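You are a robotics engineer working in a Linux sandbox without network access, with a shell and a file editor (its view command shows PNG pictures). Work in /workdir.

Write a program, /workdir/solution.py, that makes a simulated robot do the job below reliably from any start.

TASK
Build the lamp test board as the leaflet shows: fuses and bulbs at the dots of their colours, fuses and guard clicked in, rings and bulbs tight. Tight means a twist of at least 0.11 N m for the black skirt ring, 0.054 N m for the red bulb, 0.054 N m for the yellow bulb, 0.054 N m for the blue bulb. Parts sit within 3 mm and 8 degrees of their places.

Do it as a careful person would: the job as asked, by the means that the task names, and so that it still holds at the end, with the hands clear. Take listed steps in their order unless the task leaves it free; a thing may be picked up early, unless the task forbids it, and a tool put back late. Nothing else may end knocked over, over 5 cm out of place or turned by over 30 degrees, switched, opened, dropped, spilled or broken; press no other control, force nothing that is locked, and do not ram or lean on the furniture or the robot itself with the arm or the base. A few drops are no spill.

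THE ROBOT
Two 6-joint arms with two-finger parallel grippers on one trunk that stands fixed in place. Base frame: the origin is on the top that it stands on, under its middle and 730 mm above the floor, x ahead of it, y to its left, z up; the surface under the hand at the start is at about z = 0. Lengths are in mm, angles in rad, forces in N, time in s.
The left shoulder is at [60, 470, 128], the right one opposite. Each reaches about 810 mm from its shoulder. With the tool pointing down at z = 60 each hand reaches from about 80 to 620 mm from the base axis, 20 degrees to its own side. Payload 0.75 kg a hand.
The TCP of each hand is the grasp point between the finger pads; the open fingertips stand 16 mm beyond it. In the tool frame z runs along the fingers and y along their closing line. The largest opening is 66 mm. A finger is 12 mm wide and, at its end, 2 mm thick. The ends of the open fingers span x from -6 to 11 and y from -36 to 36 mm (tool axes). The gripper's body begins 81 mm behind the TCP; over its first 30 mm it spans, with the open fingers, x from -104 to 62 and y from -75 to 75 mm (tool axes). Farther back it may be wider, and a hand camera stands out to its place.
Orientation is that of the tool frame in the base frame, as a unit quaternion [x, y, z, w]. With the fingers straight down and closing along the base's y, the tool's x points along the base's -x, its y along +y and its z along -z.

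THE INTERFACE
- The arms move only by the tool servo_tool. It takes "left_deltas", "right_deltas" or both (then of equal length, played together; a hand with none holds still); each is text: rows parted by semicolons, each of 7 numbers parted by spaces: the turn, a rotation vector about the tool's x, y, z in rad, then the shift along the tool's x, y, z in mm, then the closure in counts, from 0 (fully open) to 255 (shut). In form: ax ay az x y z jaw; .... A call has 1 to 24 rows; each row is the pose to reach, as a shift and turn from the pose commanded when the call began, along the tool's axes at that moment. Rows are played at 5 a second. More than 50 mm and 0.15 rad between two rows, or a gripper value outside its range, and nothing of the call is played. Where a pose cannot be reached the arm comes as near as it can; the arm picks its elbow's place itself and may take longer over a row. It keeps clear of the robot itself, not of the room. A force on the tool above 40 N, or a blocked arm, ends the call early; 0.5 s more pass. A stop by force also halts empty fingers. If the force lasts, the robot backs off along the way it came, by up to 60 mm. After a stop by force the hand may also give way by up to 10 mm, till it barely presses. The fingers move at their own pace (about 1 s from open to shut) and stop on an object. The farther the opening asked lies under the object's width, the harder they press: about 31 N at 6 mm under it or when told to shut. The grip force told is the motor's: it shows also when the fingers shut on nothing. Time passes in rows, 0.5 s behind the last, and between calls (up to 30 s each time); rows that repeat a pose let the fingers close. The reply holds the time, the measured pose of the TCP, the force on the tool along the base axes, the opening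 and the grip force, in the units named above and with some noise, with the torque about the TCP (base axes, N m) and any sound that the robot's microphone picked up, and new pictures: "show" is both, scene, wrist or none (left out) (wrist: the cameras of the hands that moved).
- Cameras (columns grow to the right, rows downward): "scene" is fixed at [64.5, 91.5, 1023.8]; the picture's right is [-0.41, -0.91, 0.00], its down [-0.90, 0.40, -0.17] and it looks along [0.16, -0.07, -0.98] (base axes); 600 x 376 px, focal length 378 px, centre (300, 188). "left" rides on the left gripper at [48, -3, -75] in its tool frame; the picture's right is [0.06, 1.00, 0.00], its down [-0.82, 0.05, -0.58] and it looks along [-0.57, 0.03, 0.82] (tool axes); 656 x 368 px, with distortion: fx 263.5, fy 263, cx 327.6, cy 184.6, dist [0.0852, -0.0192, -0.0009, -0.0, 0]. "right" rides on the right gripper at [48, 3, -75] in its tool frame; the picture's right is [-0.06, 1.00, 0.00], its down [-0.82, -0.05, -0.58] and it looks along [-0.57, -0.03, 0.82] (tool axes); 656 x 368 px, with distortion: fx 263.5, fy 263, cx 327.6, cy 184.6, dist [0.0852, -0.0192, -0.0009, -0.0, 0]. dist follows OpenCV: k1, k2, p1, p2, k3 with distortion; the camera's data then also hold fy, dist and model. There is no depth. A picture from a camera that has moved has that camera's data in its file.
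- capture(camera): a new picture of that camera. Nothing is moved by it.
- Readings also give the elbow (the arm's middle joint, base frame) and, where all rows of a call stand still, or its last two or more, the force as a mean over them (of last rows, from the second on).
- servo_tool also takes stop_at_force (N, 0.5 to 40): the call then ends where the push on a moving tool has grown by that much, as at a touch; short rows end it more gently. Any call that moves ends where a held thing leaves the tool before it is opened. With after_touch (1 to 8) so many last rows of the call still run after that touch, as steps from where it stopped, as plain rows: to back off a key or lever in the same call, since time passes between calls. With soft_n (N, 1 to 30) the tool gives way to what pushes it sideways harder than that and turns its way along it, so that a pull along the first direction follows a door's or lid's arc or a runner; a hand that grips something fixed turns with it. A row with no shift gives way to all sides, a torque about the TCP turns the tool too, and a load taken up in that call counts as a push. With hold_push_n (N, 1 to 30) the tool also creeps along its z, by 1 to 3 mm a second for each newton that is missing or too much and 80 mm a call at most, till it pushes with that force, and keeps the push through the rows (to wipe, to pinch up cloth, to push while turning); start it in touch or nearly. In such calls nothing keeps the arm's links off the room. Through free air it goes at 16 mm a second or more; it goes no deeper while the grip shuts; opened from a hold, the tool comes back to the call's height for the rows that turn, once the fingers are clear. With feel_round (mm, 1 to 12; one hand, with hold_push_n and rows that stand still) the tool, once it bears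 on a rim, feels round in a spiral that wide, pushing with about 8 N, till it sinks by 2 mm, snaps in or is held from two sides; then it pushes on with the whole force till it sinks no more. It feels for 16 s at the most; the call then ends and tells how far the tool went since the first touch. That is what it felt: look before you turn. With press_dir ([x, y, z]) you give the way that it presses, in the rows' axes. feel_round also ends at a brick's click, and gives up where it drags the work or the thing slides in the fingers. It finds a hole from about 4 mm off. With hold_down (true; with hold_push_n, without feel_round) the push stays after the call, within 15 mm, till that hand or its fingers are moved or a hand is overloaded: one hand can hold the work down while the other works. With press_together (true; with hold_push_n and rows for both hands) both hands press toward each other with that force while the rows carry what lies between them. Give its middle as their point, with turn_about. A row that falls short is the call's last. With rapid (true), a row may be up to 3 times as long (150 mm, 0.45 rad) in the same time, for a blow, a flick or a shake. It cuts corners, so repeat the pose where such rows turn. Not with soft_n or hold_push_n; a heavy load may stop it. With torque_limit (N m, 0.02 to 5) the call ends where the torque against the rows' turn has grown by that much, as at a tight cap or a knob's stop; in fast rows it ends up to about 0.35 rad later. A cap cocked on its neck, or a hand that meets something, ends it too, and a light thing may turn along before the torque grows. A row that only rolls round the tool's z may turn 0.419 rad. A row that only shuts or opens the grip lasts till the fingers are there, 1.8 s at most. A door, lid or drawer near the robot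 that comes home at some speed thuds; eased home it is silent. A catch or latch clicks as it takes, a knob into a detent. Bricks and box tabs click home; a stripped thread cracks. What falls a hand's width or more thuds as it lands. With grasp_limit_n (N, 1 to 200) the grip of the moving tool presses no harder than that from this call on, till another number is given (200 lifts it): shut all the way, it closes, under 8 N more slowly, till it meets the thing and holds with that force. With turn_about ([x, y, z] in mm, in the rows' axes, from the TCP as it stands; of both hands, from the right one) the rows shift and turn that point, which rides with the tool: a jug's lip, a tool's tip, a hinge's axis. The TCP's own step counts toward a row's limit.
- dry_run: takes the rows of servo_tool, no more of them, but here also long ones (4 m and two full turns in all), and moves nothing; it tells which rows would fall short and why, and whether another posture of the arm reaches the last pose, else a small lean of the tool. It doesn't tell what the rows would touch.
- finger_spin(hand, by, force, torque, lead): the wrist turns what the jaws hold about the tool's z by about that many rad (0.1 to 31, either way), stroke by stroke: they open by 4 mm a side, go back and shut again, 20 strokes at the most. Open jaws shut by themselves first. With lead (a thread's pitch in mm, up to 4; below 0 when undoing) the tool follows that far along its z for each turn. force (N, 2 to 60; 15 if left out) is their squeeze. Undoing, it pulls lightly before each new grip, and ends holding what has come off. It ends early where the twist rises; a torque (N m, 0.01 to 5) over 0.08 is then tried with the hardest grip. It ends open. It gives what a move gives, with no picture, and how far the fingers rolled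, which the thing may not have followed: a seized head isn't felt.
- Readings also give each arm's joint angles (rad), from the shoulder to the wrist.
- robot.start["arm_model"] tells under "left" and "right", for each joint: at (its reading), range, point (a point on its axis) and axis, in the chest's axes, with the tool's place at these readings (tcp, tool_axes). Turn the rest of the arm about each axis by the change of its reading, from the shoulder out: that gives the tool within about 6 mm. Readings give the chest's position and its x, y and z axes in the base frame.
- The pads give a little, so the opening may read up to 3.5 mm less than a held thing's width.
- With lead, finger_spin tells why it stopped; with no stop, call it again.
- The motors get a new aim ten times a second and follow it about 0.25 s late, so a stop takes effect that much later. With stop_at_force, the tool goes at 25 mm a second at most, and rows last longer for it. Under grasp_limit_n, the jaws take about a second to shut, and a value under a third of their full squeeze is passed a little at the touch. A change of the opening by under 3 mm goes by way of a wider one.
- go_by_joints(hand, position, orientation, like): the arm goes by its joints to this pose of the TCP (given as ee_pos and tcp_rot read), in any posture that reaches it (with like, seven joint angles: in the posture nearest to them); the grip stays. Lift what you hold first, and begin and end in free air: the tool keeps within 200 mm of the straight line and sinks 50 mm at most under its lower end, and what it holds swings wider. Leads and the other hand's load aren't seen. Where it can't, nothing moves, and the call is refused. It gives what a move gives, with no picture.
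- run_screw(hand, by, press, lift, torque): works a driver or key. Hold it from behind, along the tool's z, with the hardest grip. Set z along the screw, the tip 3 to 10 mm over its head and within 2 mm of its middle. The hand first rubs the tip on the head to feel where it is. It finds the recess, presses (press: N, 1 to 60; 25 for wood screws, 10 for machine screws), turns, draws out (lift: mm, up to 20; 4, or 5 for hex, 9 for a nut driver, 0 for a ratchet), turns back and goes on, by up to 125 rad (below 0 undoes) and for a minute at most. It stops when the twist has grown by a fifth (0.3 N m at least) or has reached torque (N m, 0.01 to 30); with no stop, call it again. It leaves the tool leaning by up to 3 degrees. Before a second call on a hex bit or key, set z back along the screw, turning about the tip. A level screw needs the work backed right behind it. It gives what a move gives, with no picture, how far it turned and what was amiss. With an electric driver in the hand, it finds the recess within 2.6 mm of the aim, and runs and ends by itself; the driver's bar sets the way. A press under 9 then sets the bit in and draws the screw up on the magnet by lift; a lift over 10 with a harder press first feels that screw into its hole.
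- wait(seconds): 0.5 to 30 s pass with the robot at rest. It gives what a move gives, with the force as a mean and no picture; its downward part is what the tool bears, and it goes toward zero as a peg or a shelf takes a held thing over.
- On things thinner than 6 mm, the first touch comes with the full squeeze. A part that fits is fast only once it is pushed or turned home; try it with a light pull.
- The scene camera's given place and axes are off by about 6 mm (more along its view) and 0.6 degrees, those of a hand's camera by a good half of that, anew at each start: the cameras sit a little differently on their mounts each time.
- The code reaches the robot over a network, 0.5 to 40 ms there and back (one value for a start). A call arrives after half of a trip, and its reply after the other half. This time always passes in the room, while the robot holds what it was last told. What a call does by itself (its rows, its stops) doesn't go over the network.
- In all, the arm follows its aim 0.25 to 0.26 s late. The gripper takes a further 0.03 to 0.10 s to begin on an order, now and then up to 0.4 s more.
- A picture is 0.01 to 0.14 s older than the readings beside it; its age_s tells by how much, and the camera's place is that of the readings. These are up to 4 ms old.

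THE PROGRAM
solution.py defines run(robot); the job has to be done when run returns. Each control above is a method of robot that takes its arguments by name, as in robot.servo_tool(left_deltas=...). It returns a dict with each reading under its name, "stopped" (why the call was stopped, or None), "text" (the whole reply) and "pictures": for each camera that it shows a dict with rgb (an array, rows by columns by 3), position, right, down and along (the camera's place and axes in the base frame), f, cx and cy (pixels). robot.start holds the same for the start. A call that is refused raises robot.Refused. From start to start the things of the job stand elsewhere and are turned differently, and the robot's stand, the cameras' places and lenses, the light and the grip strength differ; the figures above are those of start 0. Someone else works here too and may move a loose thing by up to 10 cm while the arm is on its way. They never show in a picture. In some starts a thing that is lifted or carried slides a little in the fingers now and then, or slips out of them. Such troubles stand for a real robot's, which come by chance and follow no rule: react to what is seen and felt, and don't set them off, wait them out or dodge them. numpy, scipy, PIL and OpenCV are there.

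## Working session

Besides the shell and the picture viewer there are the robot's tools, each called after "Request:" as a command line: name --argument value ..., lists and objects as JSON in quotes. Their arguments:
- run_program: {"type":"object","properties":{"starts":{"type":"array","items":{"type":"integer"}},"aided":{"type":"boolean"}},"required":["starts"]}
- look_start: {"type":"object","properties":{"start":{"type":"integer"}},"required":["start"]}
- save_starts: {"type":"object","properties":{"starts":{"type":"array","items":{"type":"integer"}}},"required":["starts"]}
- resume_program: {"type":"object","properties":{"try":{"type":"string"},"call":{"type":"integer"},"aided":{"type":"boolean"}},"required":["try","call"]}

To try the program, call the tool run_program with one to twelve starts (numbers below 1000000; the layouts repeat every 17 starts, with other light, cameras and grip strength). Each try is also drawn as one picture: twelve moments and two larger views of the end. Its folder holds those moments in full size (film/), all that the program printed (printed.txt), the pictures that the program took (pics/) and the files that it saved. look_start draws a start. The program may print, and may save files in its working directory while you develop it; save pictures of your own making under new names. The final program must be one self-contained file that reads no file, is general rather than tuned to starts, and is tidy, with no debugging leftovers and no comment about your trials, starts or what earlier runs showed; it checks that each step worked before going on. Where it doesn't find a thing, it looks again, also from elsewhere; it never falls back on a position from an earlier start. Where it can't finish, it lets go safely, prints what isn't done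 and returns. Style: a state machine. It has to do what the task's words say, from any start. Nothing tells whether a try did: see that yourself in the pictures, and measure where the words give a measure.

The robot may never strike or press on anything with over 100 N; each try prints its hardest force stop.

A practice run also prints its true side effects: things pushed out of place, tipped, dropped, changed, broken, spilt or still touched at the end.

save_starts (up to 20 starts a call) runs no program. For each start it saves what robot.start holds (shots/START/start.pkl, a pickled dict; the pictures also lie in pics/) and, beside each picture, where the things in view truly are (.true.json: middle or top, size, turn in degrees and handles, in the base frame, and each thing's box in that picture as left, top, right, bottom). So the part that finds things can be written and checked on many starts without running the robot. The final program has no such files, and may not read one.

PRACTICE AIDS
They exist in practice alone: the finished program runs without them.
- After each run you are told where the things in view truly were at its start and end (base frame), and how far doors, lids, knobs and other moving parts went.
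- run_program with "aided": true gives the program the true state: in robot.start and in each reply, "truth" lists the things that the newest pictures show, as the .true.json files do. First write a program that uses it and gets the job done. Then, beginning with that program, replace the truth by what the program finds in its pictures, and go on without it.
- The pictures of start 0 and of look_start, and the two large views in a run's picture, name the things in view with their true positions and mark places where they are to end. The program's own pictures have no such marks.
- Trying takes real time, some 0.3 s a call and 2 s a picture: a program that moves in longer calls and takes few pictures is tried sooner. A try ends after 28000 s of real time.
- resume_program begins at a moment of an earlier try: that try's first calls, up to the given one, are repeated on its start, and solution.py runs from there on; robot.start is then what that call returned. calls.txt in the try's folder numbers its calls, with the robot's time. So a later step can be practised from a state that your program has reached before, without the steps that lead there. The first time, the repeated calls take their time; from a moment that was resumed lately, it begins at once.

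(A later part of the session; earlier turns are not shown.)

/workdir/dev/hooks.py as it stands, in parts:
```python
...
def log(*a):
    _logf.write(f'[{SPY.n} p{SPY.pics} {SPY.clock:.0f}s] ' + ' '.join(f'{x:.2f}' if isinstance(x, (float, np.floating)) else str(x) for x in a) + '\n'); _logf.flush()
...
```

```bash
cd /workdir && cat > tmp/sq.py <<'E'
import sys,re
for l in sys.stdin:
    l=re.sub(r'(-?\d+\.\d)\d',r'\1',l) if '-1' in sys.argv else l
    l=re.sub(r'^\[(\d+) p(\d+) \d+s\]',r'\1',l); l=re.sub(r'\s+',' ',l); l=l.replace('[ ','[').replace(' ]',']').replace('. ',' ').replace('.]',']'); print(l[:int(sys.argv[1])])
E
awk '/PLAN red fuse/,/PLAN yellow fuse/' runs/009_start4/log.txt | sed 's/ lead.*//' | python3 tmp/sq.py 200; awk '/PLAN clear/,/PLAN cream/' runs/009_start4/log.txt | sed 's/ lead.*//' | python3 tmp/sq.py 260
```

```text
57 PLAN red fuse 0.76 left True [404 -65.2 11 -8.9 -1.6 83.8] [265.9 116.5 29 -0 -0 -90.6] [3 0 12 0 171.4 0] 0.03 
60 seen 0.89 1.00 [-1.12 -0.65 4.5 0.04 -0 0.03] 
65 at grasp 4 miss [0.45 0.04 -1.55] w 27.00 0.10 F [-3.5, 7.8, 1.9] [0.12, 0.11, -0.07] 
66 closed miss [-0.1 0.04 -5.34] w 8.60 33.00 F [7.5, -10.0, 2.8] [0.14, 0.01, -0.13] 
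70 held 0.91 0.91 66 [-0.2 -0.34 -2.14] [0.01 -2.39 -0.13] sd [0.23 0.09 0.41 1.7 0.81 0.44] handle [3.2 -0.05 8.3] 
70 board 0.97 173 [0 -0.06 -0.19] [-3.84 -0.74 1.31] [0.11 0.08 0.21] 
79 entry 9 miss [-0.27 0.45 11.98] w 8.60 32.90 F [-0.9, 4.0, 0.7] [0.12, 0.01, 0.07] 
80 down 3 miss [0.25 -0.67 10.68] w 8.60 33.10 F [-0.9, 2.2, 2.1] [0.1, 0.01, 0.07] 
81 down 6 miss [0.22 -1.96 8.51] w 8.60 33.00 F [1.4, 0.7, 3.0] [0.07, 0.03, 0.03] 
82 down 9 miss [0.23 -2.25 7.64] w 8.60 32.50 F [-1.0, -1.3, 6.7] [0.14, 0.06, 0.04] 
83 down 12 miss [0.23 -2.23 7.17] w 8.60 33.30 F [-0.5, 0.9, 8.9] [0.11, 0.18, 0.02] 
84 press 4 miss [0.23 -1.84 5.59] w 8.60 33.20 F [0.2, 0.3, 13.3] [0.22, 0.08, 0.02] 
85 press 8 miss [0.21 -1.58 3.46] w 8.60 33.70 F [-0.9, 5.1, 13.2] [-0.18, -0.02, -0.02] 
86 press 12 miss [0.32 -1.46 3.24] w 8.60 32.60 F [0.6, -0.3, 20.1] [0.32, 0.0, 0.08] 
87 press 16 miss [0.22 -1.42 2.64] w 8.60 33.20 F [1.7, 0.0, 22.0] [0.29, 0.02, 0.02] 
88 press 20 miss [0.21 -1.22 2.16] w 8.60 33.10 F [-1.4, 4.1, 25.6] [0.18, -0.02, 0.0] 
89 press 25 miss [0.14 -1.23 2.01] w 8.60 33.00 F [3.3, -0.4, 31.6] [0.3, 0.03, -0.1] 
90 held 0.94 0.96 55 [0.7 0.01 -2.01] [-0.01 -4.4 0.27] sd [0.32 0.08 0.51 1.7 1.32 0.49] handle [3.9 -0.04 6.29] 
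90 base [305.0, 70.0] -90.0 | fuse -49,-42 z25-38 y180 t5 
91 relaxed miss [0.26 -1.23 1.89] w 8.60 33.10 F [1.4, -2.6, 0.2] [-0.1, 0.03, -0.07] 
92 opened miss [0.25 -0.94 2.08] w 27.70 0.00 F [-0.6, 1.5, -1.5] [-0.16, 0.02, -0.06] 
94 board 0.97 298 [0.13 0.14 0.09] [-3.83 -0.99 0.21] [0.1 0.07 0.21] 
94 RESULT red fuse 0.93 [-49.3 -42 33 0 -3.3 0.2] base [305.0, 70.0] -90.0 | fuse -49,-42 z26-39 y180 t4 
94 PLAN yellow fuse 0.05 left True [404.9 35.1 15.3 -0.7 -0.7 -92.7] [265.4 66.5 29 -0 -0 -90.6] [3 0 12 0 180 0] 0.01 
155 PLAN clear guard 0.58 right True [490.9 -71.6 -0.3 -0.2 -0.2 99.5] [265.4 66.5 18 0 0 89.4] [-17 0 22 0 180 0] 0.02 
157 seen 1.00 0.81 [0.36 -1.39 0.34 0 -0 0] 
162 at grasp 4 miss [0.4 0.36 -0.28] w 43.70 0.00 F [-6.1, -4.4, 0.9] [-0.13, 0.0, -0.1] 
163 closed miss [1.25 1.59 -0.4] w 24.80 32.70 F [12.4, 12.2, 4.8] [-0.3, 0.11, -0.08] 
166 held 0.90 0.96 129 [-1.42 -0.45 2.35] [0.04 2.8 -0.14] sd [1 0.15 0.28 1.07 0.3 0.07] handle [-18.25 -0.03 10.14] 
166 board 1.00 71 [0.82 0.33 -0.19] [-0.54 -0.8 0.39] [0.26 0.14 0.27] 
170 entry 4 miss [-0.09 -0.18 16.34] w 24.80 32.90 F [3.0, 9.6, -2.5] [0.02, -0.06, -0.14] 
171 down 3 miss [1.1 0.4 16.44] w 24.80 32.80 F [4.7, 14.4, -0.8] [-0.13, 0.01, -0.08] 
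172 down 6 miss [1.09 0.09 14.05] w 24.80 32.90 F [5.4, 13.7, 0.1] [-0.13, 0.0, -0.09] 
173 down 9 miss [0.96 0.13 12.05] w 24.80 33.00 F [4.9, 13.8, 0.8] [-0.16, -0.03, -0.11] 
174 down 12 miss [1.38 0.68 11.94] w 24.80 33.30 F [2.0, 7.6, 0.6] [-0.16, -0.03, -0.09] 
175 press 4 miss [1.46 -0.43 10.04] w 24.80 33.30 F [1.3, 5.6, 2.9] [-0.08, 0.1, 0.02] 
176 press 8 miss [0.95 -0.91 8.57] w 24.80 32.90 F [0.8, 4.1, 3.4] [-0.03, -0.02, -0.1] 
177 press 12 miss [-0.04 -1.06 5.44] w 24.80 32.90 F [-2.1, -3.2, 3.1] [0.31, -0.1, -0.1] 
178 press 16 miss [-0.75 -1.71 1.41] w 24.80 33.40 F [2.9, 8.5, 5.4] [0.1, 0.15, -0.02] 
179 press 20 miss [-0.73 -1.68 1.13] w 24.80 33.10 F [1.3, 4.5, 8.1] [0.01, 0.08, -0.07] 
180 press 25 miss [-0.83 -1.67 1.03] w 24.80 33.40 F [-3.1, -1.6, 12.4] [0.08, -0.1, -0.11] 
181 held 0.58 0.98 128 [0.27 -0.02 -0.95] [-0.24 -1.62 0.19] sd [0.91 0.17 0.23 1.25 0.29 0.07] handle [-17.89 -0.06 9.19] 
181 base [305.0, 69.0] -90.0 | fuse -49,-42 z26-39 y180 t4 | fuse 1,-42 z26-36 y0 t0 | fuse 49,-42 z26-36 y0 t1 | guard 3,-43 z19-44 y0 t1 
182 relaxed miss [-0.75 -1.71 1.21] w 24.80 32.60 F [-1.6, -4.9, -2.2] [0.17, -0.04, 0.02] 
183 opened miss [-0.63 -1.64 0.32] w 42.80 0.10 F [4.6, 11.0, 0.6] [-0.09, 0.05, 0.03] 
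185 board 1.00 128 [1.5 0.45 -0.06] [-0.29 -0.74 2.6] [0.23 0.11 0.26] 
185 RESULT clear guard 0.71 [0.1 -41.7 19.6 0.6 0.3 -179.8] base [305.0, 69.0] -90.0 | fuse -49,-42 z26-39 y180 t4 | fuse 1,-42 z26-36 y0 t0 | fuse 49,-42 z26-36 y0 t1 | guard 0,-42 z20-42 y0 t0 
185 PLAN cream foot 0.09 left True [502.3 109.4 0.5 -0.2 0.1 -88.8] [331.4 65.9 18 -0 -0 -90.6] [3 0 27 68.9 -166.3 -0] 0.03 
```

```bash
cd /workdir && awk '/PLAN cream/,0' runs/009_start4/log.txt | sed 's/ F .*//; s/| fuse[^|]*//g; s/| guard[^|]*//g' | grep -v "down [369] " | python3 tmp/sq.py 330 -1
```

```text
185 PLAN cream foot 0.0 left True [502.3 109.4 0.5 -0.2 0.1 -88.8] [331.4 65.9 18 -0 -0 -90.6] [3 0 27 68.9 -166.3 -0] 0.0 
189 seen 0.7 1.0 [0.3 -0.1 -1.2 0 -0 -0] 
194 at grasp 4 miss [-0.3 0.1 -5.1] w 52.7 0.0 
195 closed miss [-0.2 -0.0 -4.8] w 34.7 32.9 
198 held 0.9 0.9 105 [-0.1 -0.1 0.8] [0.5 0.0 0.3] sd [0.0 0.0 0.2 0.4 0.2 0.1] handle [2.5 0.0 5.7] 
198 board 1.0 85 [0.8 -0.2 -0.3] [-0.4 -0.8 2.9] [0.1 0.1 0.2] 
206 entry 8 miss [-0.2 -0.3 7.4] w 34.7 33.6 
210 down 12 miss [0.2 -0.5 1.4] w 34.7 33.2 
211 held 0.9 0.9 105 [0.0 -0.0 0.0] [0.0 0.1 0.0] sd [0.0 0.0 0.2 0.4 0.2 0.1] handle [2.5 0.0 5.7] 
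211 base [305.0, 69.0] -90.0 | foot 0,25 z19-43 y0 t1 
212 relaxed miss [0.4 -0.4 2.1] w 34.7 32.7 
213 opened miss [0.1 -0.8 2.4] w 52.7 0.1 
215 board 0.9 117 [0.6 -0.0 -0.2] [-0.7 -0.8 3.7] [0.1 0.1 0.2] 
215 RESULT cream foot 0.8 [0.5 24.2 19.1 -0.1 0.2 0.1] base [305.0, 69.0] -90.0 | foot 0,25 z19-43 y0 t0 
215 PLAN brass shell 0.1 left True [190.8 -26.6 0.1 -0 0 -33.8] [331.4 65.9 24 -0 -0 -90.6] [3 0 33 0 180 0] 0.0 
217 seen 0.7 1.0 [-0.4 -0.3 0.0 0 0 -0.0] 
220 at grasp 2 miss [0.1 0.2 -0.8] w 45.7 0.1 
221 closed miss [-0.7 -0.0 -1.0] w 28.1 32.7 
224 held 0.7 0.7 98 [-1.4 0.1 1.1] [-0.2 1.6 0.0] sd [0.2 0.1 0.3 0.6 0.5 3.4] handle [1.2 -0.2 12.3] 
224 board 1.0 84 [0.4 0.0 0.0] [-0.3 0.8 3.1] [0.2 0.1 0.3] 
233 entry 9 miss [0.1 1.0 18.0] w 28.1 32.8 
236 held 0.6 0.6 99 [-0.2 0.1 0.7] [-0.0 0.5 0] sd [0.2 0.1 0.3 0.6 0.4 3.4] handle [0.9 -0.0 13.1] 
236 base [305.0, 69.0] -90.0 | foot 0,25 z19-43 y0 t0 | shell 0,25 z43-70 y200 t3 
237 relaxed miss [0.9 0.1 17.5] w 28.1 32.6 
238 opened miss [0.5 -0.3 17.7] w 46.1 0.0 
240 board 1.0 122 [0.4 0.0 0.1] [-0.3 0.4 3.6] [0.2 0.1 0.3] 
240 RESULT brass shell 0.5 [-2.8 25.1 22.6 1.1 0.1 1.4] base [305.0, 69.0] -90.0 | foot 0,25 z19-43 y0 t0 | shell 2,25 z33-64 y199 t9 
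240 PLAN black ring 0.4 right True [330.1 -159.7 -0.3 0 0.1 45] [331.4 65.9 26 0 0 89.4] [5.8 0 27.8 -0 -171.4 -0] 0.1 
243 seen 0.8 1.0 [-1.1 -1.1 0.1 0 0 -0] 
248 at grasp 4 miss [-0.1 -0.4 -1.5] w 59.8 0.1 
249 closed miss [0.0 0.0 -1.6] w 42.1 32.7 
252 held 0.8 0.8 120 [1.0 -0.1 -0.2] [0.1 0.8 -0.1] sd [0.1 0.0 0.1 0.5 0.2 3.2] handle [3.2 0.0 7.2] 
252 board 1.0 83 [0.9 0.5 0.1] [0.3 -1.7 2.1] [0.1 0.1 0.3] 
261 entry 9 miss [0.2 -0.0 18.8] w 41.9 31.8 
264 held 0.4 0.4 123 [0.8 0.3 0.2] [1.8 2.5 -1.3] sd [0.1 0.0 0.2 0.7 0.4 3.2] handle [4 0.5 7.5] 
264 base [305.0, 69.0] -90.0 | foot -1,24 z19-43 y0 t0 | shell 0,24 z29-68 y200 t42 | ring -1,25 z40-79 y138 t12 
265 relaxed miss [0.1 -0.4 19.0] w 41.9 31.9 
266 > finger_spin fingers rolled: 0.56 | strokes: 2 | stopped: the twist at the wrist rose to the torque asked for 
266 spun miss [3.8 -5.4 20.3] w 63.7 0.1 
267 base [305.0, 69.0] -90.0 | foot 0,24 z19-43 y0 t0 | shell 2,24 z29-68 y180 t36 | ring 3,25 z39-74 y107 t8 
268 opened miss [4.0 -5.2 22.0] w 59.8 0.1 
270 board 1.0 111 [0.7 0.3 -0.0] [1.1 -1.7 3.0] [0.2 0.1 0.3] 
270 RESULT black ring 0.5 [1 26.8 37.6 -0.8 -2.2 -179.9] base [305.0, 69.0] -90.0 | foot 0,24 z19-43 y0 t0 | shell 2,24 z29-68 y180 t36 | ring 3,25 z39-74 y107 t8 
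270 PLAN yellow bulb 0.0 left True [436.7 102.1 5.4 0 -0 -60] [331.4 65.9 26 0 0 -45.6] [3 0 58.5 0 180 0] 0.0 
274 seen 0.9 1.0 [-4.8 -0.6 -0.4 0 -0 -0] 
278 at grasp 3 miss [-0.3 0.2 -1.5] w 61.9 0.1 
279 closed miss [-0.1 0.3 -1.7] w 43.2 32.8 
282 held 0.9 0.9 47 [-0.1 0.0 0.8] [0 -0 0] sd [0.1 0.0 0.1 1.7 3.4 3.4] handle [2.3 0.0 7.2] 
282 board 1.0 115 [0.7 -0.0 -0.0] [-0.2 -0.9 2.7] [0.1 0.1 0.3] 
291 entry 9 miss [0.8 -0.6 19.4] w 43.0 32.7 
294 held 0.9 0.9 47 [-0.1 0.0 -0.1] [0 -0 0] sd [0.1 0.0 0.1 1.7 3.4 3.4] handle [2.2 0.1 7.0] 
294 base [305.0, 69.0] -90.0 | foot -1,28 z19-52 y0 t14 | shell -1,30 z27-61 y183 t15 | ring -1,31 z31-70 y104 t14 | bulb 0,29 z41-122 y11 t11 
295 relaxed miss [0.5 -0.7 19.9] w 43.0 33.0 
296 > finger_spin fingers rolled: 2.87 | strokes: 4 
296 spun miss [2.8 -2.6 1.8] w 66.1 0.1 
297 base [305.0, 69.0] -90.0 | foot 0,24 z19-43 y-1 t0 | shell 0,24 z27-52 y179 t0 | ring 0,24 z33-60 y102 t0 | bulb 0,24 z35-108 y217 t0 
298 > finger_spin fingers rolled: 0.05 | strokes: 3 | stopped: the arm has no room for the strokes 
298 spun miss [0.3 -3.7 -11.4] w 38.7 14.9 
299 base [305.0, 69.0] -90.0 | foot -1,25 z19-43 y0 t1 | shell -1,25 z26-55 y179 t5 | ring -1,25 z33-60 y104 t1 | bulb 1,22 z34-111 y216 t5 
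300 opened miss [1.8 -1.7 -12.6] w 61.7 0.0 
302 board 0.9 96 [0.4 0.9 0.1] [-0.3 -0.0 5.6] [0.2 0.1 0.2] 
302 RESULT yellow bulb 0.9 [0.6 24 35 -0 -0.1 44.8] base [305.0, 69.0] -90.0 | foot -1,24 z19-43 y0 t0 | shell -1,24 z27-52 y178 t0 | ring -1,24 z33-60 y104 t0 | bulb -1,24 z35-108 y216 t0 
302 real 726.2 cpu 51.6 
```

```bash
cd /workdir && grep -h "  >" runs/009_*/log.txt | python3 tmp/sq.py 250 | sort -k2 | uniq -f1 | head -20; grep -h "at grasp\|closed" runs/009_start{4,3}/log.txt | sed 's/ w .* F / F /' | python3 tmp/sq.py 200 -1 | head -24;  awk '/PLAN clear/,/PLAN cream/' runs/009_start4/log.txt | grep "entry\|down\|press" | sed 's/ w .* F / F /' | python3 tmp/sq.py 200 -1; sed -n '62,68p' runs/009_start4/calls.txt | cut -c1-300
```

```text
298 > finger_spin fingers rolled: 0.035 | strokes: 3 | stopped: the arm has no room for the strokes 
172 > finger_spin fingers rolled: 0.244 | strokes: 2 | stopped: the twist at the wrist rose to the torque asked for 
292 > finger_spin fingers rolled: 0.367 | strokes: 2 | stopped: the twist at the wrist rose to the torque asked for 
266 > finger_spin fingers rolled: 0.576 | strokes: 2 | stopped: the twist at the wrist rose to the torque asked for 
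264 > finger_spin fingers rolled: 1.361 | strokes: 2 | stopped: the twist at the wrist rose to the torque asked for 
296 > finger_spin fingers rolled: 2.827 | strokes: 4 
141 > finger_spin fingers rolled: 3.054 | strokes: 5 | stopped: the arm has no room for the strokes 
111 > servo_tool heard: snap 
65 at grasp 4 miss [0.4 0.0 -1.5] F [-3.5, 7.8, 1.9] [0.1, 0.1, -0.0] lead [4.0 5.6 10.2 2.6 -8.1 5.9] 
66 closed miss [-0.1 0.0 -5.3] F [7.5, -10.0, 2.8] [0.1, 0.0, -0.1] lead [3.6 9.1 -9.5 1.5 9.6 2.1] 
98 at grasp 1 miss [0.5 0.0 0.4] F [0.5, 0.2, 3.2] [0.1, 0.1, 0.0] lead [4.4 6.2 19.4 -0.7 -13.5 -0.7] 
99 closed miss [0.7 0.7 -2.1] F [5.0, -3.7, 4.7] [-0.0, 0.1, 0.0] lead [3.9 6.6 10.1 3.6 -3.7 -1.4] 
132 at grasp 3 miss [-0.4 0.1 -3.8] F [-1.3, -1.9, 1.0] [0.0, -0.0, -0.1] lead [4.6 4.4 9.8 -0.8 -4.2 -2.6] 
133 closed miss [-1.2 -0.4 -3.7] F [-7.8, -11.3, 0.3] [0.1, -0.0, -0.1] lead [4.2 4.5 10.0 -1 -9.4 -1.6] 
162 at grasp 4 miss [0.4 0.3 -0.2] F [-6.1, -4.4, 0.9] [-0.1, 0.0, -0.1] lead [-3.0 4.8 5.2 3.5 -6.0 -6.8] 
163 closed miss [1.2 1.5 -0.4] F [12.4, 12.2, 4.8] [-0.3, 0.1, -0.0] lead [-3.4 6.5 1.4 2.8 4.6 -6.9] 
194 at grasp 4 miss [-0.3 0.1 -5.1] F [0.8, -0.7, 1.2] [0.1, 0.0, 0.0] lead [4.1 4.8 7.6 1.7 -1.1 -2.6] 
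195 closed miss [-0.2 -0.0 -4.8] F [10.6, -7.9, 4.6] [0.1, 0.2, 0.0] lead [3.9 5.3 7.7 2.0 -0.9 -0.5] 
220 at grasp 2 miss [0.1 0.2 -0.8] F [1.0, -0.2, 3.1] [0.1, 0.0, -0.0] lead [6.1 9.3 7.2 1.2 -2.0 5.1] 
221 closed miss [-0.7 -0.0 -1.0] F [3.1, -8.2, 6.4] [0.2, 0.1, -0.0] lead [5.4 9.4 6.1 -1.4 -0.3 3.1] 
248 at grasp 4 miss [-0.1 -0.4 -1.5] F [-1.2, -2.1, 2.1] [-0.0, 0.0, 0.0] lead [4.3 6.1 4.1 -0.0 -5.3 9.7] 
249 closed miss [0.0 0.0 -1.6] F [-1.0, -3.0, 3.7] [0.1, -0.0, 0.0] lead [2.4 5.9 3.5 4.4 -1.5 -3.6] 
278 at grasp 3 miss [-0.3 0.2 -1.5] F [-0.4, 1.6, 2.1] [0.0, 0.1, 0.1] lead [4.8 7.6 7.6 -0.1 -4.7 -4.5] 
279 closed miss [-0.1 0.3 -1.7] F [0.0, -0.2, 2.7] [0.1, -0.0, 0.0] lead [4.8 7.6 7.1 0.4 -3.6 2.0] 
67 at grasp 6 miss [0.0 0.0 -2.2] F [-2.1, -1.2, 1.4] [-0.1, 0.1, -0.0] lead [3.1 7.9 3.6 4.0 -3.6 -9.0] 
68 closed miss [-0.3 -0.1 -2.4] F [-4.5, -3.9, 1.8] [0.0, -0.0, -0.0] lead [3.0 7.4 4.1 4.4 -6.0 -5.1] 
97 at grasp 4 miss [-0.1 0.1 -3.7] F [-3.7, 4.5, 0.7] [0.0, 0.0, 0.1] lead [3.2 7.1 2.8 2.1 -4.1 -9.1] 
98 closed miss [-0.4 -0.1 -3.7] F [-1.8, 1.5, 1.3] [0.1, 0.0, 0.1] lead [3.7 7.0 3.0 -1.6 -4.3 -8.5] 
127 at grasp 6 miss [0.3 0.2 -4.3] F [-5.6, -7.9, 1.1] [0.0, 0.0, -0.1] lead [-2.8 8.0 2.1 0.5 -7.7 -6.9] 
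128 closed miss [1.2 1.7 -4.8] F [1.2, 3.6, 2.2] [-0.1, -0.0, -0.0] lead [-2.2 8.2 -0.3 -1.8 4.3 1.9] 
160 at grasp 3 miss [0.3 -0.0 -1.3] F [-5.1, -6.1, 0.2] [-0.0, 0.1, 0.0] lead [4.5 6.8 -1.9 2.5 -1.4 5.5] 
161 closed miss [0.4 0.2 -1.3] F [-6.4, -7.3, 0.6] [0.0, 0.0, 0.0] lead [4.3 6.5 -1.3 2.4 -0.8 5.4] 
170 entry 4 miss [-0.0 -0.1 16.3] F [3.0, 9.6, -2.5] [0.0, -0.0, -0.1] lead [-4.1 -11 -5 -1.5 6.3 -8.0] 
171 down 3 miss [1.1 0.4 16.4] F [4.7, 14.4, -0.8] [-0.1, 0.0, -0.0] lead [-2.3 -8.9 1.5 -2 2.4 -6.2] 
172 down 6 miss [1.0 0.0 14.0] F [5.4, 13.7, 0.1] [-0.1, 0.0, -0.0] lead [-2.2 -5.9 -2.0 -1.9 4.1 -6.2] 
173 down 9 miss [0.9 0.1 12.0] F [4.9, 13.8, 0.8] [-0.1, -0.0, -0.1] lead [-2.1 -3.8 -2.6 -2.8 3.9 -5.0] 
174 down 12 miss [1.3 0.6 11.9] F [2.0, 7.6, 0.6] [-0.1, -0.0, -0.0] lead [-1.8 -1.1 1.9 -2.8 0.3 -5.0] 
175 press 4 miss [1.4 -0.4 10.0] F [1.3, 5.6, 2.9] [-0.0, 0.1, 0.0] lead [-1.9 7.6 0.4 -1.5 5.2 0.0] 
176 press 8 miss [0.9 -0.9 8.5] F [0.8, 4.1, 3.4] [-0.0, -0.0, -0.1] lead [-1.8 15.8 1.2 -4.3 9.1 0.8] 
177 press 12 miss [-0.0 -1.0 5.4] F [-2.1, -3.2, 3.1] [0.3, -0.1, -0.1] lead [-3.2 18.8 6.0 -6.5 10.5 0.9] 
178 press 16 miss [-0.7 -1.7 1.4] F [2.9, 8.5, 5.4] [0.1, 0.1, -0.0] lead [-5.6 23.6 4.5 -3.3 17.3 0.7] 
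179 press 20 miss [-0.7 -1.6 1.1] F [1.3, 4.5, 8.1] [0.0, 0.0, -0.0] lead [-5.6 30.7 11.1 -3.0 16.8 0.7] 
180 press 25 miss [-0.8 -1.6 1.0] F [-3.1, -1.6, 12.4] [0.0, -0.1, -0.1] lead [-5.8 41.1 17.6 -4.4 18.0 0.7] 
62 153.0 s servo_tool
63 153.9 s servo_tool
64 154.9 s servo_tool
65 155.8 s servo_tool
66 156.9 s servo_tool
67 158.7 s servo_tool
68 163.5 s servo_tool
```

```bash
cd /workdir && python3 - <<'E'
import re,glob,numpy as np
np.set_printoptions(precision=2,suppress=True,linewidth=200)
R={0:[],1:[],2:[]}
for f in glob.glob('runs/008_*/log.txt'):
    for l in open(f):
        m=re.search(r'settle (\d) (\d) [a-z ]+(.*)',l)
        if m: R[int(m[1])].append([int(m[2])]+[float(x) for x in re.findall(r'-?\d+\.\d*',m[3])])
for k,r in R.items():
    r=np.array(r); 
    for nm,s in(('n=0',r[:,0]==0),('n>0',r[:,0]>0)):
        d=r[s,7:10]-r[s,4:7]; print(k,nm,'dxy',np.percentile(np.hypot(d[:,0],d[:,1]),[50,75,90,100]),'dz',np.percentile(d[:,2],[0,10,50,90,100]),'settle dz',np.percentile(r[s,6]-r[s,3],[5,50,95]))
E
grep -h "heard" runs/009_*/log.txt | head; cat dev/t2.py; head -c 2500 runs/007_start1/log.txt
```

```text
0 n=0 dxy [0.11 0.15 0.23 0.81] dz [0.   0.09 0.21 0.43 0.6 ] settle dz [0. 0. 0.]
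0 n>0 dxy [0.11 0.16 0.35 0.57] dz [-0.2  -0.01  0.02  0.13  0.33] settle dz [0.86 2.48 6.04]
1 n=0 dxy [0.15 0.35 0.45 0.5 ] dz [0.19 0.19 0.45 0.98 1.  ] settle dz [0. 0. 0.]
1 n>0 dxy [0.1  0.13 0.17 0.92] dz [-0.13  0.    0.09  0.18  0.71] settle dz [0.66 2.2  5.35]
2 n=0 dxy [0.11 0.19 0.23 0.23] dz [0.19 0.2  0.28 0.51 0.54] settle dz [0. 0. 0.]
2 n>0 dxy [0.09 0.13 0.28 0.63] dz [-0.22 -0.02  0.08  0.11  0.58] settle dz [0.27 1.92 4.86]
[198 p46 375s]   > servo_tool heard: snap
[226 p50 411s]   > servo_tool heard: snap
[81 p28 173s]   > servo_tool heard: snap
[111 p32 211s]   > servo_tool heard: snap
[120 p32 216s]   > servo_tool heard: snap
[148 p36 251s]   > servo_tool heard: snap
def main(robot):
    a=Arm(robot,'right'); b=Arm(robot,'left'); b.move(pointing_down([330,380,240],0)); a.fix_aim()
    np.set_printoptions(precision=1)
    T=pointing_down([300,-60,110],0); a.move(T); a.play([a.q+a.chain.sag(a.q)]*10)
    for kick in (0,1,2):
      for j in (0,3,4):
        q0=a.q; out=[]; p0=a.tool[:3,3]; J=a.chain.jacobian(a.q)[:3,j]; out2=[]
        for d in [1.5]*8+[-1.5]*16+[1.5]*8:
            c=a.aim+np.eye(6)[j]*d/1000
            a.play([[],[c+[0,.006,0,0,0,0]],[c+[0,0,0,0,0,.04]]][kick]+[c]); out.append((a.q-q0)[j]*1e3); out2.append((a.tool[:3,3]-p0)@J/(J@J)*1e3)
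        log(kick,j+1,' '.join('%.0f'%v for v in out)); log('  tip',' '.join('%.0f'%v for v in out2))
def run(robot): guarded(main,robot)
[36 p0 31s] 0 1 0 0 0 0 4 7 7 7 7 7 7 7 7 7 6 6 6 4 2 -0 -1 -2 -5 -8 -8 -8 -8 -8 -8 -8 -7 -7
[36 p0 31s]   tip 0 0 0 0 3 5 6 8 8 8 7 7 7 7 7 5 5 3 2 -1 -1 -2 -5 -8 -8 -8 -8 -8 -8 -8 -7 -6
[68 p0 54s] 0 4 -0 -0 -0 -0 1 7 7 7 7 6 6 6 6 6 -2 -3 -4 -4 -4 -6 -6 -6 -6 -6 -6 -6 -6 -6 -6 -6 -6 0
[68 p0 54s]   tip 0 1 6 6 13 19 19 19 20 20 20 20 20 20 10 10 10 10 10 8 7 8 8 8 7 8 8 8 8 8 8 13
[100 p0 78s] 0 5 -1 -1 -1 -0 -1 6 6 6 6 6 8 8 8 7 7 7 -1 -1 -1 -4 -4 -4 -6 -7 -6 -7 -7 -8 -9 -3 -3 -3
[100 p0 78s]   tip 0 0 1 1 5 13 13 14 14 14 16 15 15 13 13 13 4 4 3 0 -0 -0 -3 -3 -3 -4 -4 -4 -6 1 1 1
[132 p0 107s] 1 1 0 0 1 3 5 6 6 6 6 6 6 7 7 7 6 6 5 2 2 2 -1 -2 -5 -6 -7 -6 -6 -6 -6 -6 -3 -3
[132 p0 107s]   tip -1 -1 0 3 5 5 6 6 6 6 7 6 6 6 6 6 5 2 2 1 -2 -3 -5 -6 -7 -7 -7 -7 -6 -5 -4 -4
[164 p0 137s] 1 4 2 3 4 5 5 10 10 10 10 10 8 8 8 8 7 5 5 -5 -6 -5 -5 -5 -8 -11 -11 -11 -9 -9 -9 -2 -0 1
[164 p0 137s]   tip 2 4 5 8 11 17 18 18 18 18 15 15 15 15 15 13 13 3 3 3 3 3 -0 -3 -3 -1 -0 -0 -0 7 8 10
[196 p0 166s] 1 5 -3 -3 -4 5 6 4 4 5 5 7 4 2 -2 2 2 2 -2 -5 -6 -4 -7 -9 -5 -12 -14 -10 -7 -4 -7 -7 -9 -3
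[196 p0 166s]   tip -3 -2 -1 8 9 7 7 11 11 13 10 8 4 7 7 6 2 -1 -1 -0 -3 -6 -4 -12 -14 -11 -6 -4 -7 -7 -7 -0
[228 p0 197s] 2 1 -0 0 2 2 5 6 6 6 6 6 6 6 7 7 6 4 4 1 1 -2 -3 -5 -7 -7 -8 -8 -7 -7 -8 -7 -7 -4
[228 p0 197s]   tip -2 -1 -0 0 4 4 5 4 5 6 5 4 6 5 5 3 3 2 -1 -3 -4 -6 -8 -9 -9 -9 -9 -9 -9 -8 -8 -5
[260 p0 227s] 2 4 -0 3 -1 5 8 6 8 6 7 5 5 3 -1 4 1 -0 -4 -4 -7 -9 -10 -12 -13 -14 -11 -13 -7 -9 -4 -2 -2 2
[260 p0 227s]   tip 6 8 6 10 14 13 15 15 15 13 12 10 8 11 9 7 6 5 1 -1 -1 -4 -4 -5 -1 -4 1 0 5 7 7 10
[292 p0 258s] 2 5 1 3 2 3 6 5 8 12 8 12 10 6 1 -3 4 -3 1 -7 -10 -10 -5 -8 -7 -6 -11 -14 -6 -7 -5 -7 -5 1
[292 p0 258s]   tip 1 3 2 3 7 5 10 13 11 16 14 9 4 -0 7 -0 4 -5 -9 -9 -5 -9 -8 -8 -14 -15 -7 -10 -7 -9 -6 -1
[292 p0 258s] real 218.04 cpu 0.81
```

```bash
cd /workdir && ls -la . src dev tmp runs && cat build.py && wc -l src/*.py dev/*.py
```

```text
.:
total 120
drwxr-xr-x  9 agent agent  4096 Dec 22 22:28 .
drwxr-xr-x 22 root  root   4096 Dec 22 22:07 ..
-rw-r--r--  1 agent agent   491 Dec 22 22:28 build.py
drwxr-xr-x  2 agent agent  4096 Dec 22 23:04 dev
drwxr-xr-x  2 agent agent  4096 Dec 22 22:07 pics
drwxr-xr-x 28 agent agent  4096 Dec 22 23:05 runs
drwxr-xr-x 19 agent agent  4096 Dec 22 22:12 shots
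-rw-r--r--  1 agent agent 74416 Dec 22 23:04 solution.py
drwxr-xr-x  2 agent agent  4096 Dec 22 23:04 src
drwxr-xr-x  3 agent agent  4096 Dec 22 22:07 start0
drwxr-xr-x  3 agent agent  4096 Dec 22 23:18 tmp

dev:
total 36
drwxr-xr-x 2 agent agent 4096 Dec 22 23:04 .
drwxr-xr-x 9 agent agent 4096 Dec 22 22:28 ..
-rw-r--r-- 1 agent agent 1227 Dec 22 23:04 common.py
-rw-r--r-- 1 agent agent 1562 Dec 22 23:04 hooks.py
-rw-r--r-- 1 agent agent 1865 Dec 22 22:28 t1.py
-rw-r--r-- 1 agent agent  735 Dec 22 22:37 t2.py
-rw-r--r-- 1 agent agent 1737 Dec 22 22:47 t3.py
-rw-r--r-- 1 agent agent 4770 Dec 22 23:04 t4.py

runs:
total 112
drwxr-xr-x 28 agent agent 4096 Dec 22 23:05 .
drwxr-xr-x  9 agent agent 4096 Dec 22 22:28 ..
drwxr-xr-x  3 agent agent 4096 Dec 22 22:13 002_start1
drwxr-xr-x  4 agent agent 4096 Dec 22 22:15 003_start0
drwxr-xr-x  4 agent agent 4096 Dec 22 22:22 004_start0
drwxr-xr-x  4 agent agent 4096 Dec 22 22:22 004_start11
drwxr-xr-x  4 agent agent 4096 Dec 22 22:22 004_start17
drwxr-xr-x  4 agent agent 4096 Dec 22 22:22 004_start28
drwxr-xr-x  4 agent agent 4096 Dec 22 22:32 005_start1
drwxr-xr-x  4 agent agent 4096 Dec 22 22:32 005_start10
drwxr-xr-x  4 agent agent 4096 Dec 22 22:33 005_start12
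drwxr-xr-x  4 agent agent 4096 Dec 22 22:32 005_start13
drwxr-xr-x  4 agent agent 4096 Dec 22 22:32 005_start16
drwxr-xr-x  4 agent agent 4096 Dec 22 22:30 005_start2
drwxr-xr-x  4 agent agent 4096 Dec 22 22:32 005_start6
drwxr-xr-x  4 agent agent 4096 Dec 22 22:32 005_start7
drwxr-xr-x  4 agent agent 4096 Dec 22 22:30 005_start8
drwxr-xr-x  4 agent agent 4096 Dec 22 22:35 006_start1
drwxr-xr-x  4 agent agent 4096 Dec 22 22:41 007_start1
drwxr-xr-x  4 agent agent 4096 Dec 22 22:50 008_start0
drwxr-xr-x  4 agent agent 4096 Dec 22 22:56 008_start13
drwxr-xr-x  4 agent agent 4096 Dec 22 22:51 008_start3
drwxr-xr-x  4 agent agent 4096 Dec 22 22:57 008_start4
drwxr-xr-x  4 agent agent 4096 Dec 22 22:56 008_start7
drwxr-xr-x  4 agent agent 4096 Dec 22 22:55 008_start8
drwxr-xr-x  4 agent agent 4096 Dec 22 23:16 009_start13
drwxr-xr-x  4 agent agent 4096 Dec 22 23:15 009_start3
drwxr-xr-x  4 agent agent 4096 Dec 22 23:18 009_start4

src:
total 92
drwxr-xr-x 2 agent agent  4096 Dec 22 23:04 .
drwxr-xr-x 9 agent agent  4096 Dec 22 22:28 ..
-rw-r--r-- 1 agent agent  1989 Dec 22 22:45 a_geom.py
-rw-r--r-- 1 agent agent 16060 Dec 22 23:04 b_view.py
-rw-r--r-- 1 agent agent 11023 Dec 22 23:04 c_arm.py
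-rw-r--r-- 1 agent agent  2002 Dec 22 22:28 d_fingers.py
-rw-r--r-- 1 agent agent  5062 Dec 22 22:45 e_board.py
-rw-r--r-- 1 agent agent  4942 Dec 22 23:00 f_room.py
-rw-r--r-- 1 agent agent 12024 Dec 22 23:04 g_parts.py
-rw-r--r-- 1 agent agent  9099 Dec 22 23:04 h_station.py
-rw-r--r-- 1 agent agent  4831 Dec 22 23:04 i_plan.py

tmp:
total 328596
drwxr-xr-x 3 agent agent      4096 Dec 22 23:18 .
drwxr-xr-x 9 agent agent      4096 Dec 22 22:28 ..
-rw-r--r-- 1 agent agent    237848 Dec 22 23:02 a.png
-rw-r--r-- 1 agent agent   1821015 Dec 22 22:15 b.png
-rw-r--r-- 1 agent agent      1512 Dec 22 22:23 ba.py
-rw-r--r-- 1 agent agent      3827 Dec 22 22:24 ba2.py
-rw-r--r-- 1 agent agent 333355665 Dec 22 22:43 baseviews.pkl
-rw-r--r-- 1 agent agent      1182 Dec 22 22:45 cal.py
-rw-r--r-- 1 agent agent       870 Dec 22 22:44 col.py
-rw-r--r-- 1 agent agent       660 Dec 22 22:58 cu.py
-rw-r--r-- 1 agent agent      1241 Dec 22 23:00 det.py
-rw-r--r-- 1 agent agent      4550 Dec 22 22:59 dims.py
-rw-r--r-- 1 agent agent      5094 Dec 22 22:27 fing.py
-rw-r--r-- 1 agent agent      2377 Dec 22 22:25 kerr.py
-rw-r--r-- 1 agent agent      1134 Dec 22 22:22 kin.py
-rw-r--r-- 1 agent agent      2803 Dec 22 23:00 load.py
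-rw-r--r-- 1 agent agent       506 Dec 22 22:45 mk.py
-rw-r--r-- 1 agent agent       861 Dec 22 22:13 mont.py
-rw-r--r-- 1 agent agent      1191 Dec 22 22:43 pins.py
-rw-r--r-- 1 agent agent    899835 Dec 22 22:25 poses.pkl
-rw-r--r-- 1 agent agent      1518 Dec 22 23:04 sim.py
-rw-r--r-- 1 agent agent     67037 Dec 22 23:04 sol.py
-rw-r--r-- 1 agent agent       278 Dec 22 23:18 sq.py
drwxr-xr-x 2 agent agent      4096 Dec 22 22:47 w
import sys,glob,re
parts=[re.sub(r'^from [a-z]_\w+ import \*\n+','',open(f).read()) for f in sorted(glob.glob('src/[a-z]_*.py'))]
s='\n\n'.join(p.rstrip('\n')+'\n' for p in parts)
if len(sys.argv)>1:
    s=re.sub(r'(?m)^(\s*)#D ',r'\1',s)
    s+='\n\n'+open('dev/hooks.py').read()+'\n'+'\n'.join(open(f'dev/{a}.py').read() for a in sys.argv[1:])
else:
    s=re.sub(r'(?m)^\s*#D .*\n','',s)
open('solution.py','w').write(s); compile(s,'solution.py','exec'); print(len(s.split('\n')),'lines')
   88 src/a_geom.py
  326 src/b_view.py
  232 src/c_arm.py
   46 src/d_fingers.py
   98 src/e_board.py
   93 src/f_room.py
  230 src/g_parts.py
  179 src/h_station.py
   92 src/i_plan.py
   22 dev/common.py
   29 dev/hooks.py
   27 dev/t1.py
   12 dev/t2.py
   24 dev/t3.py
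   69 dev/t4.py
 1567 total
```

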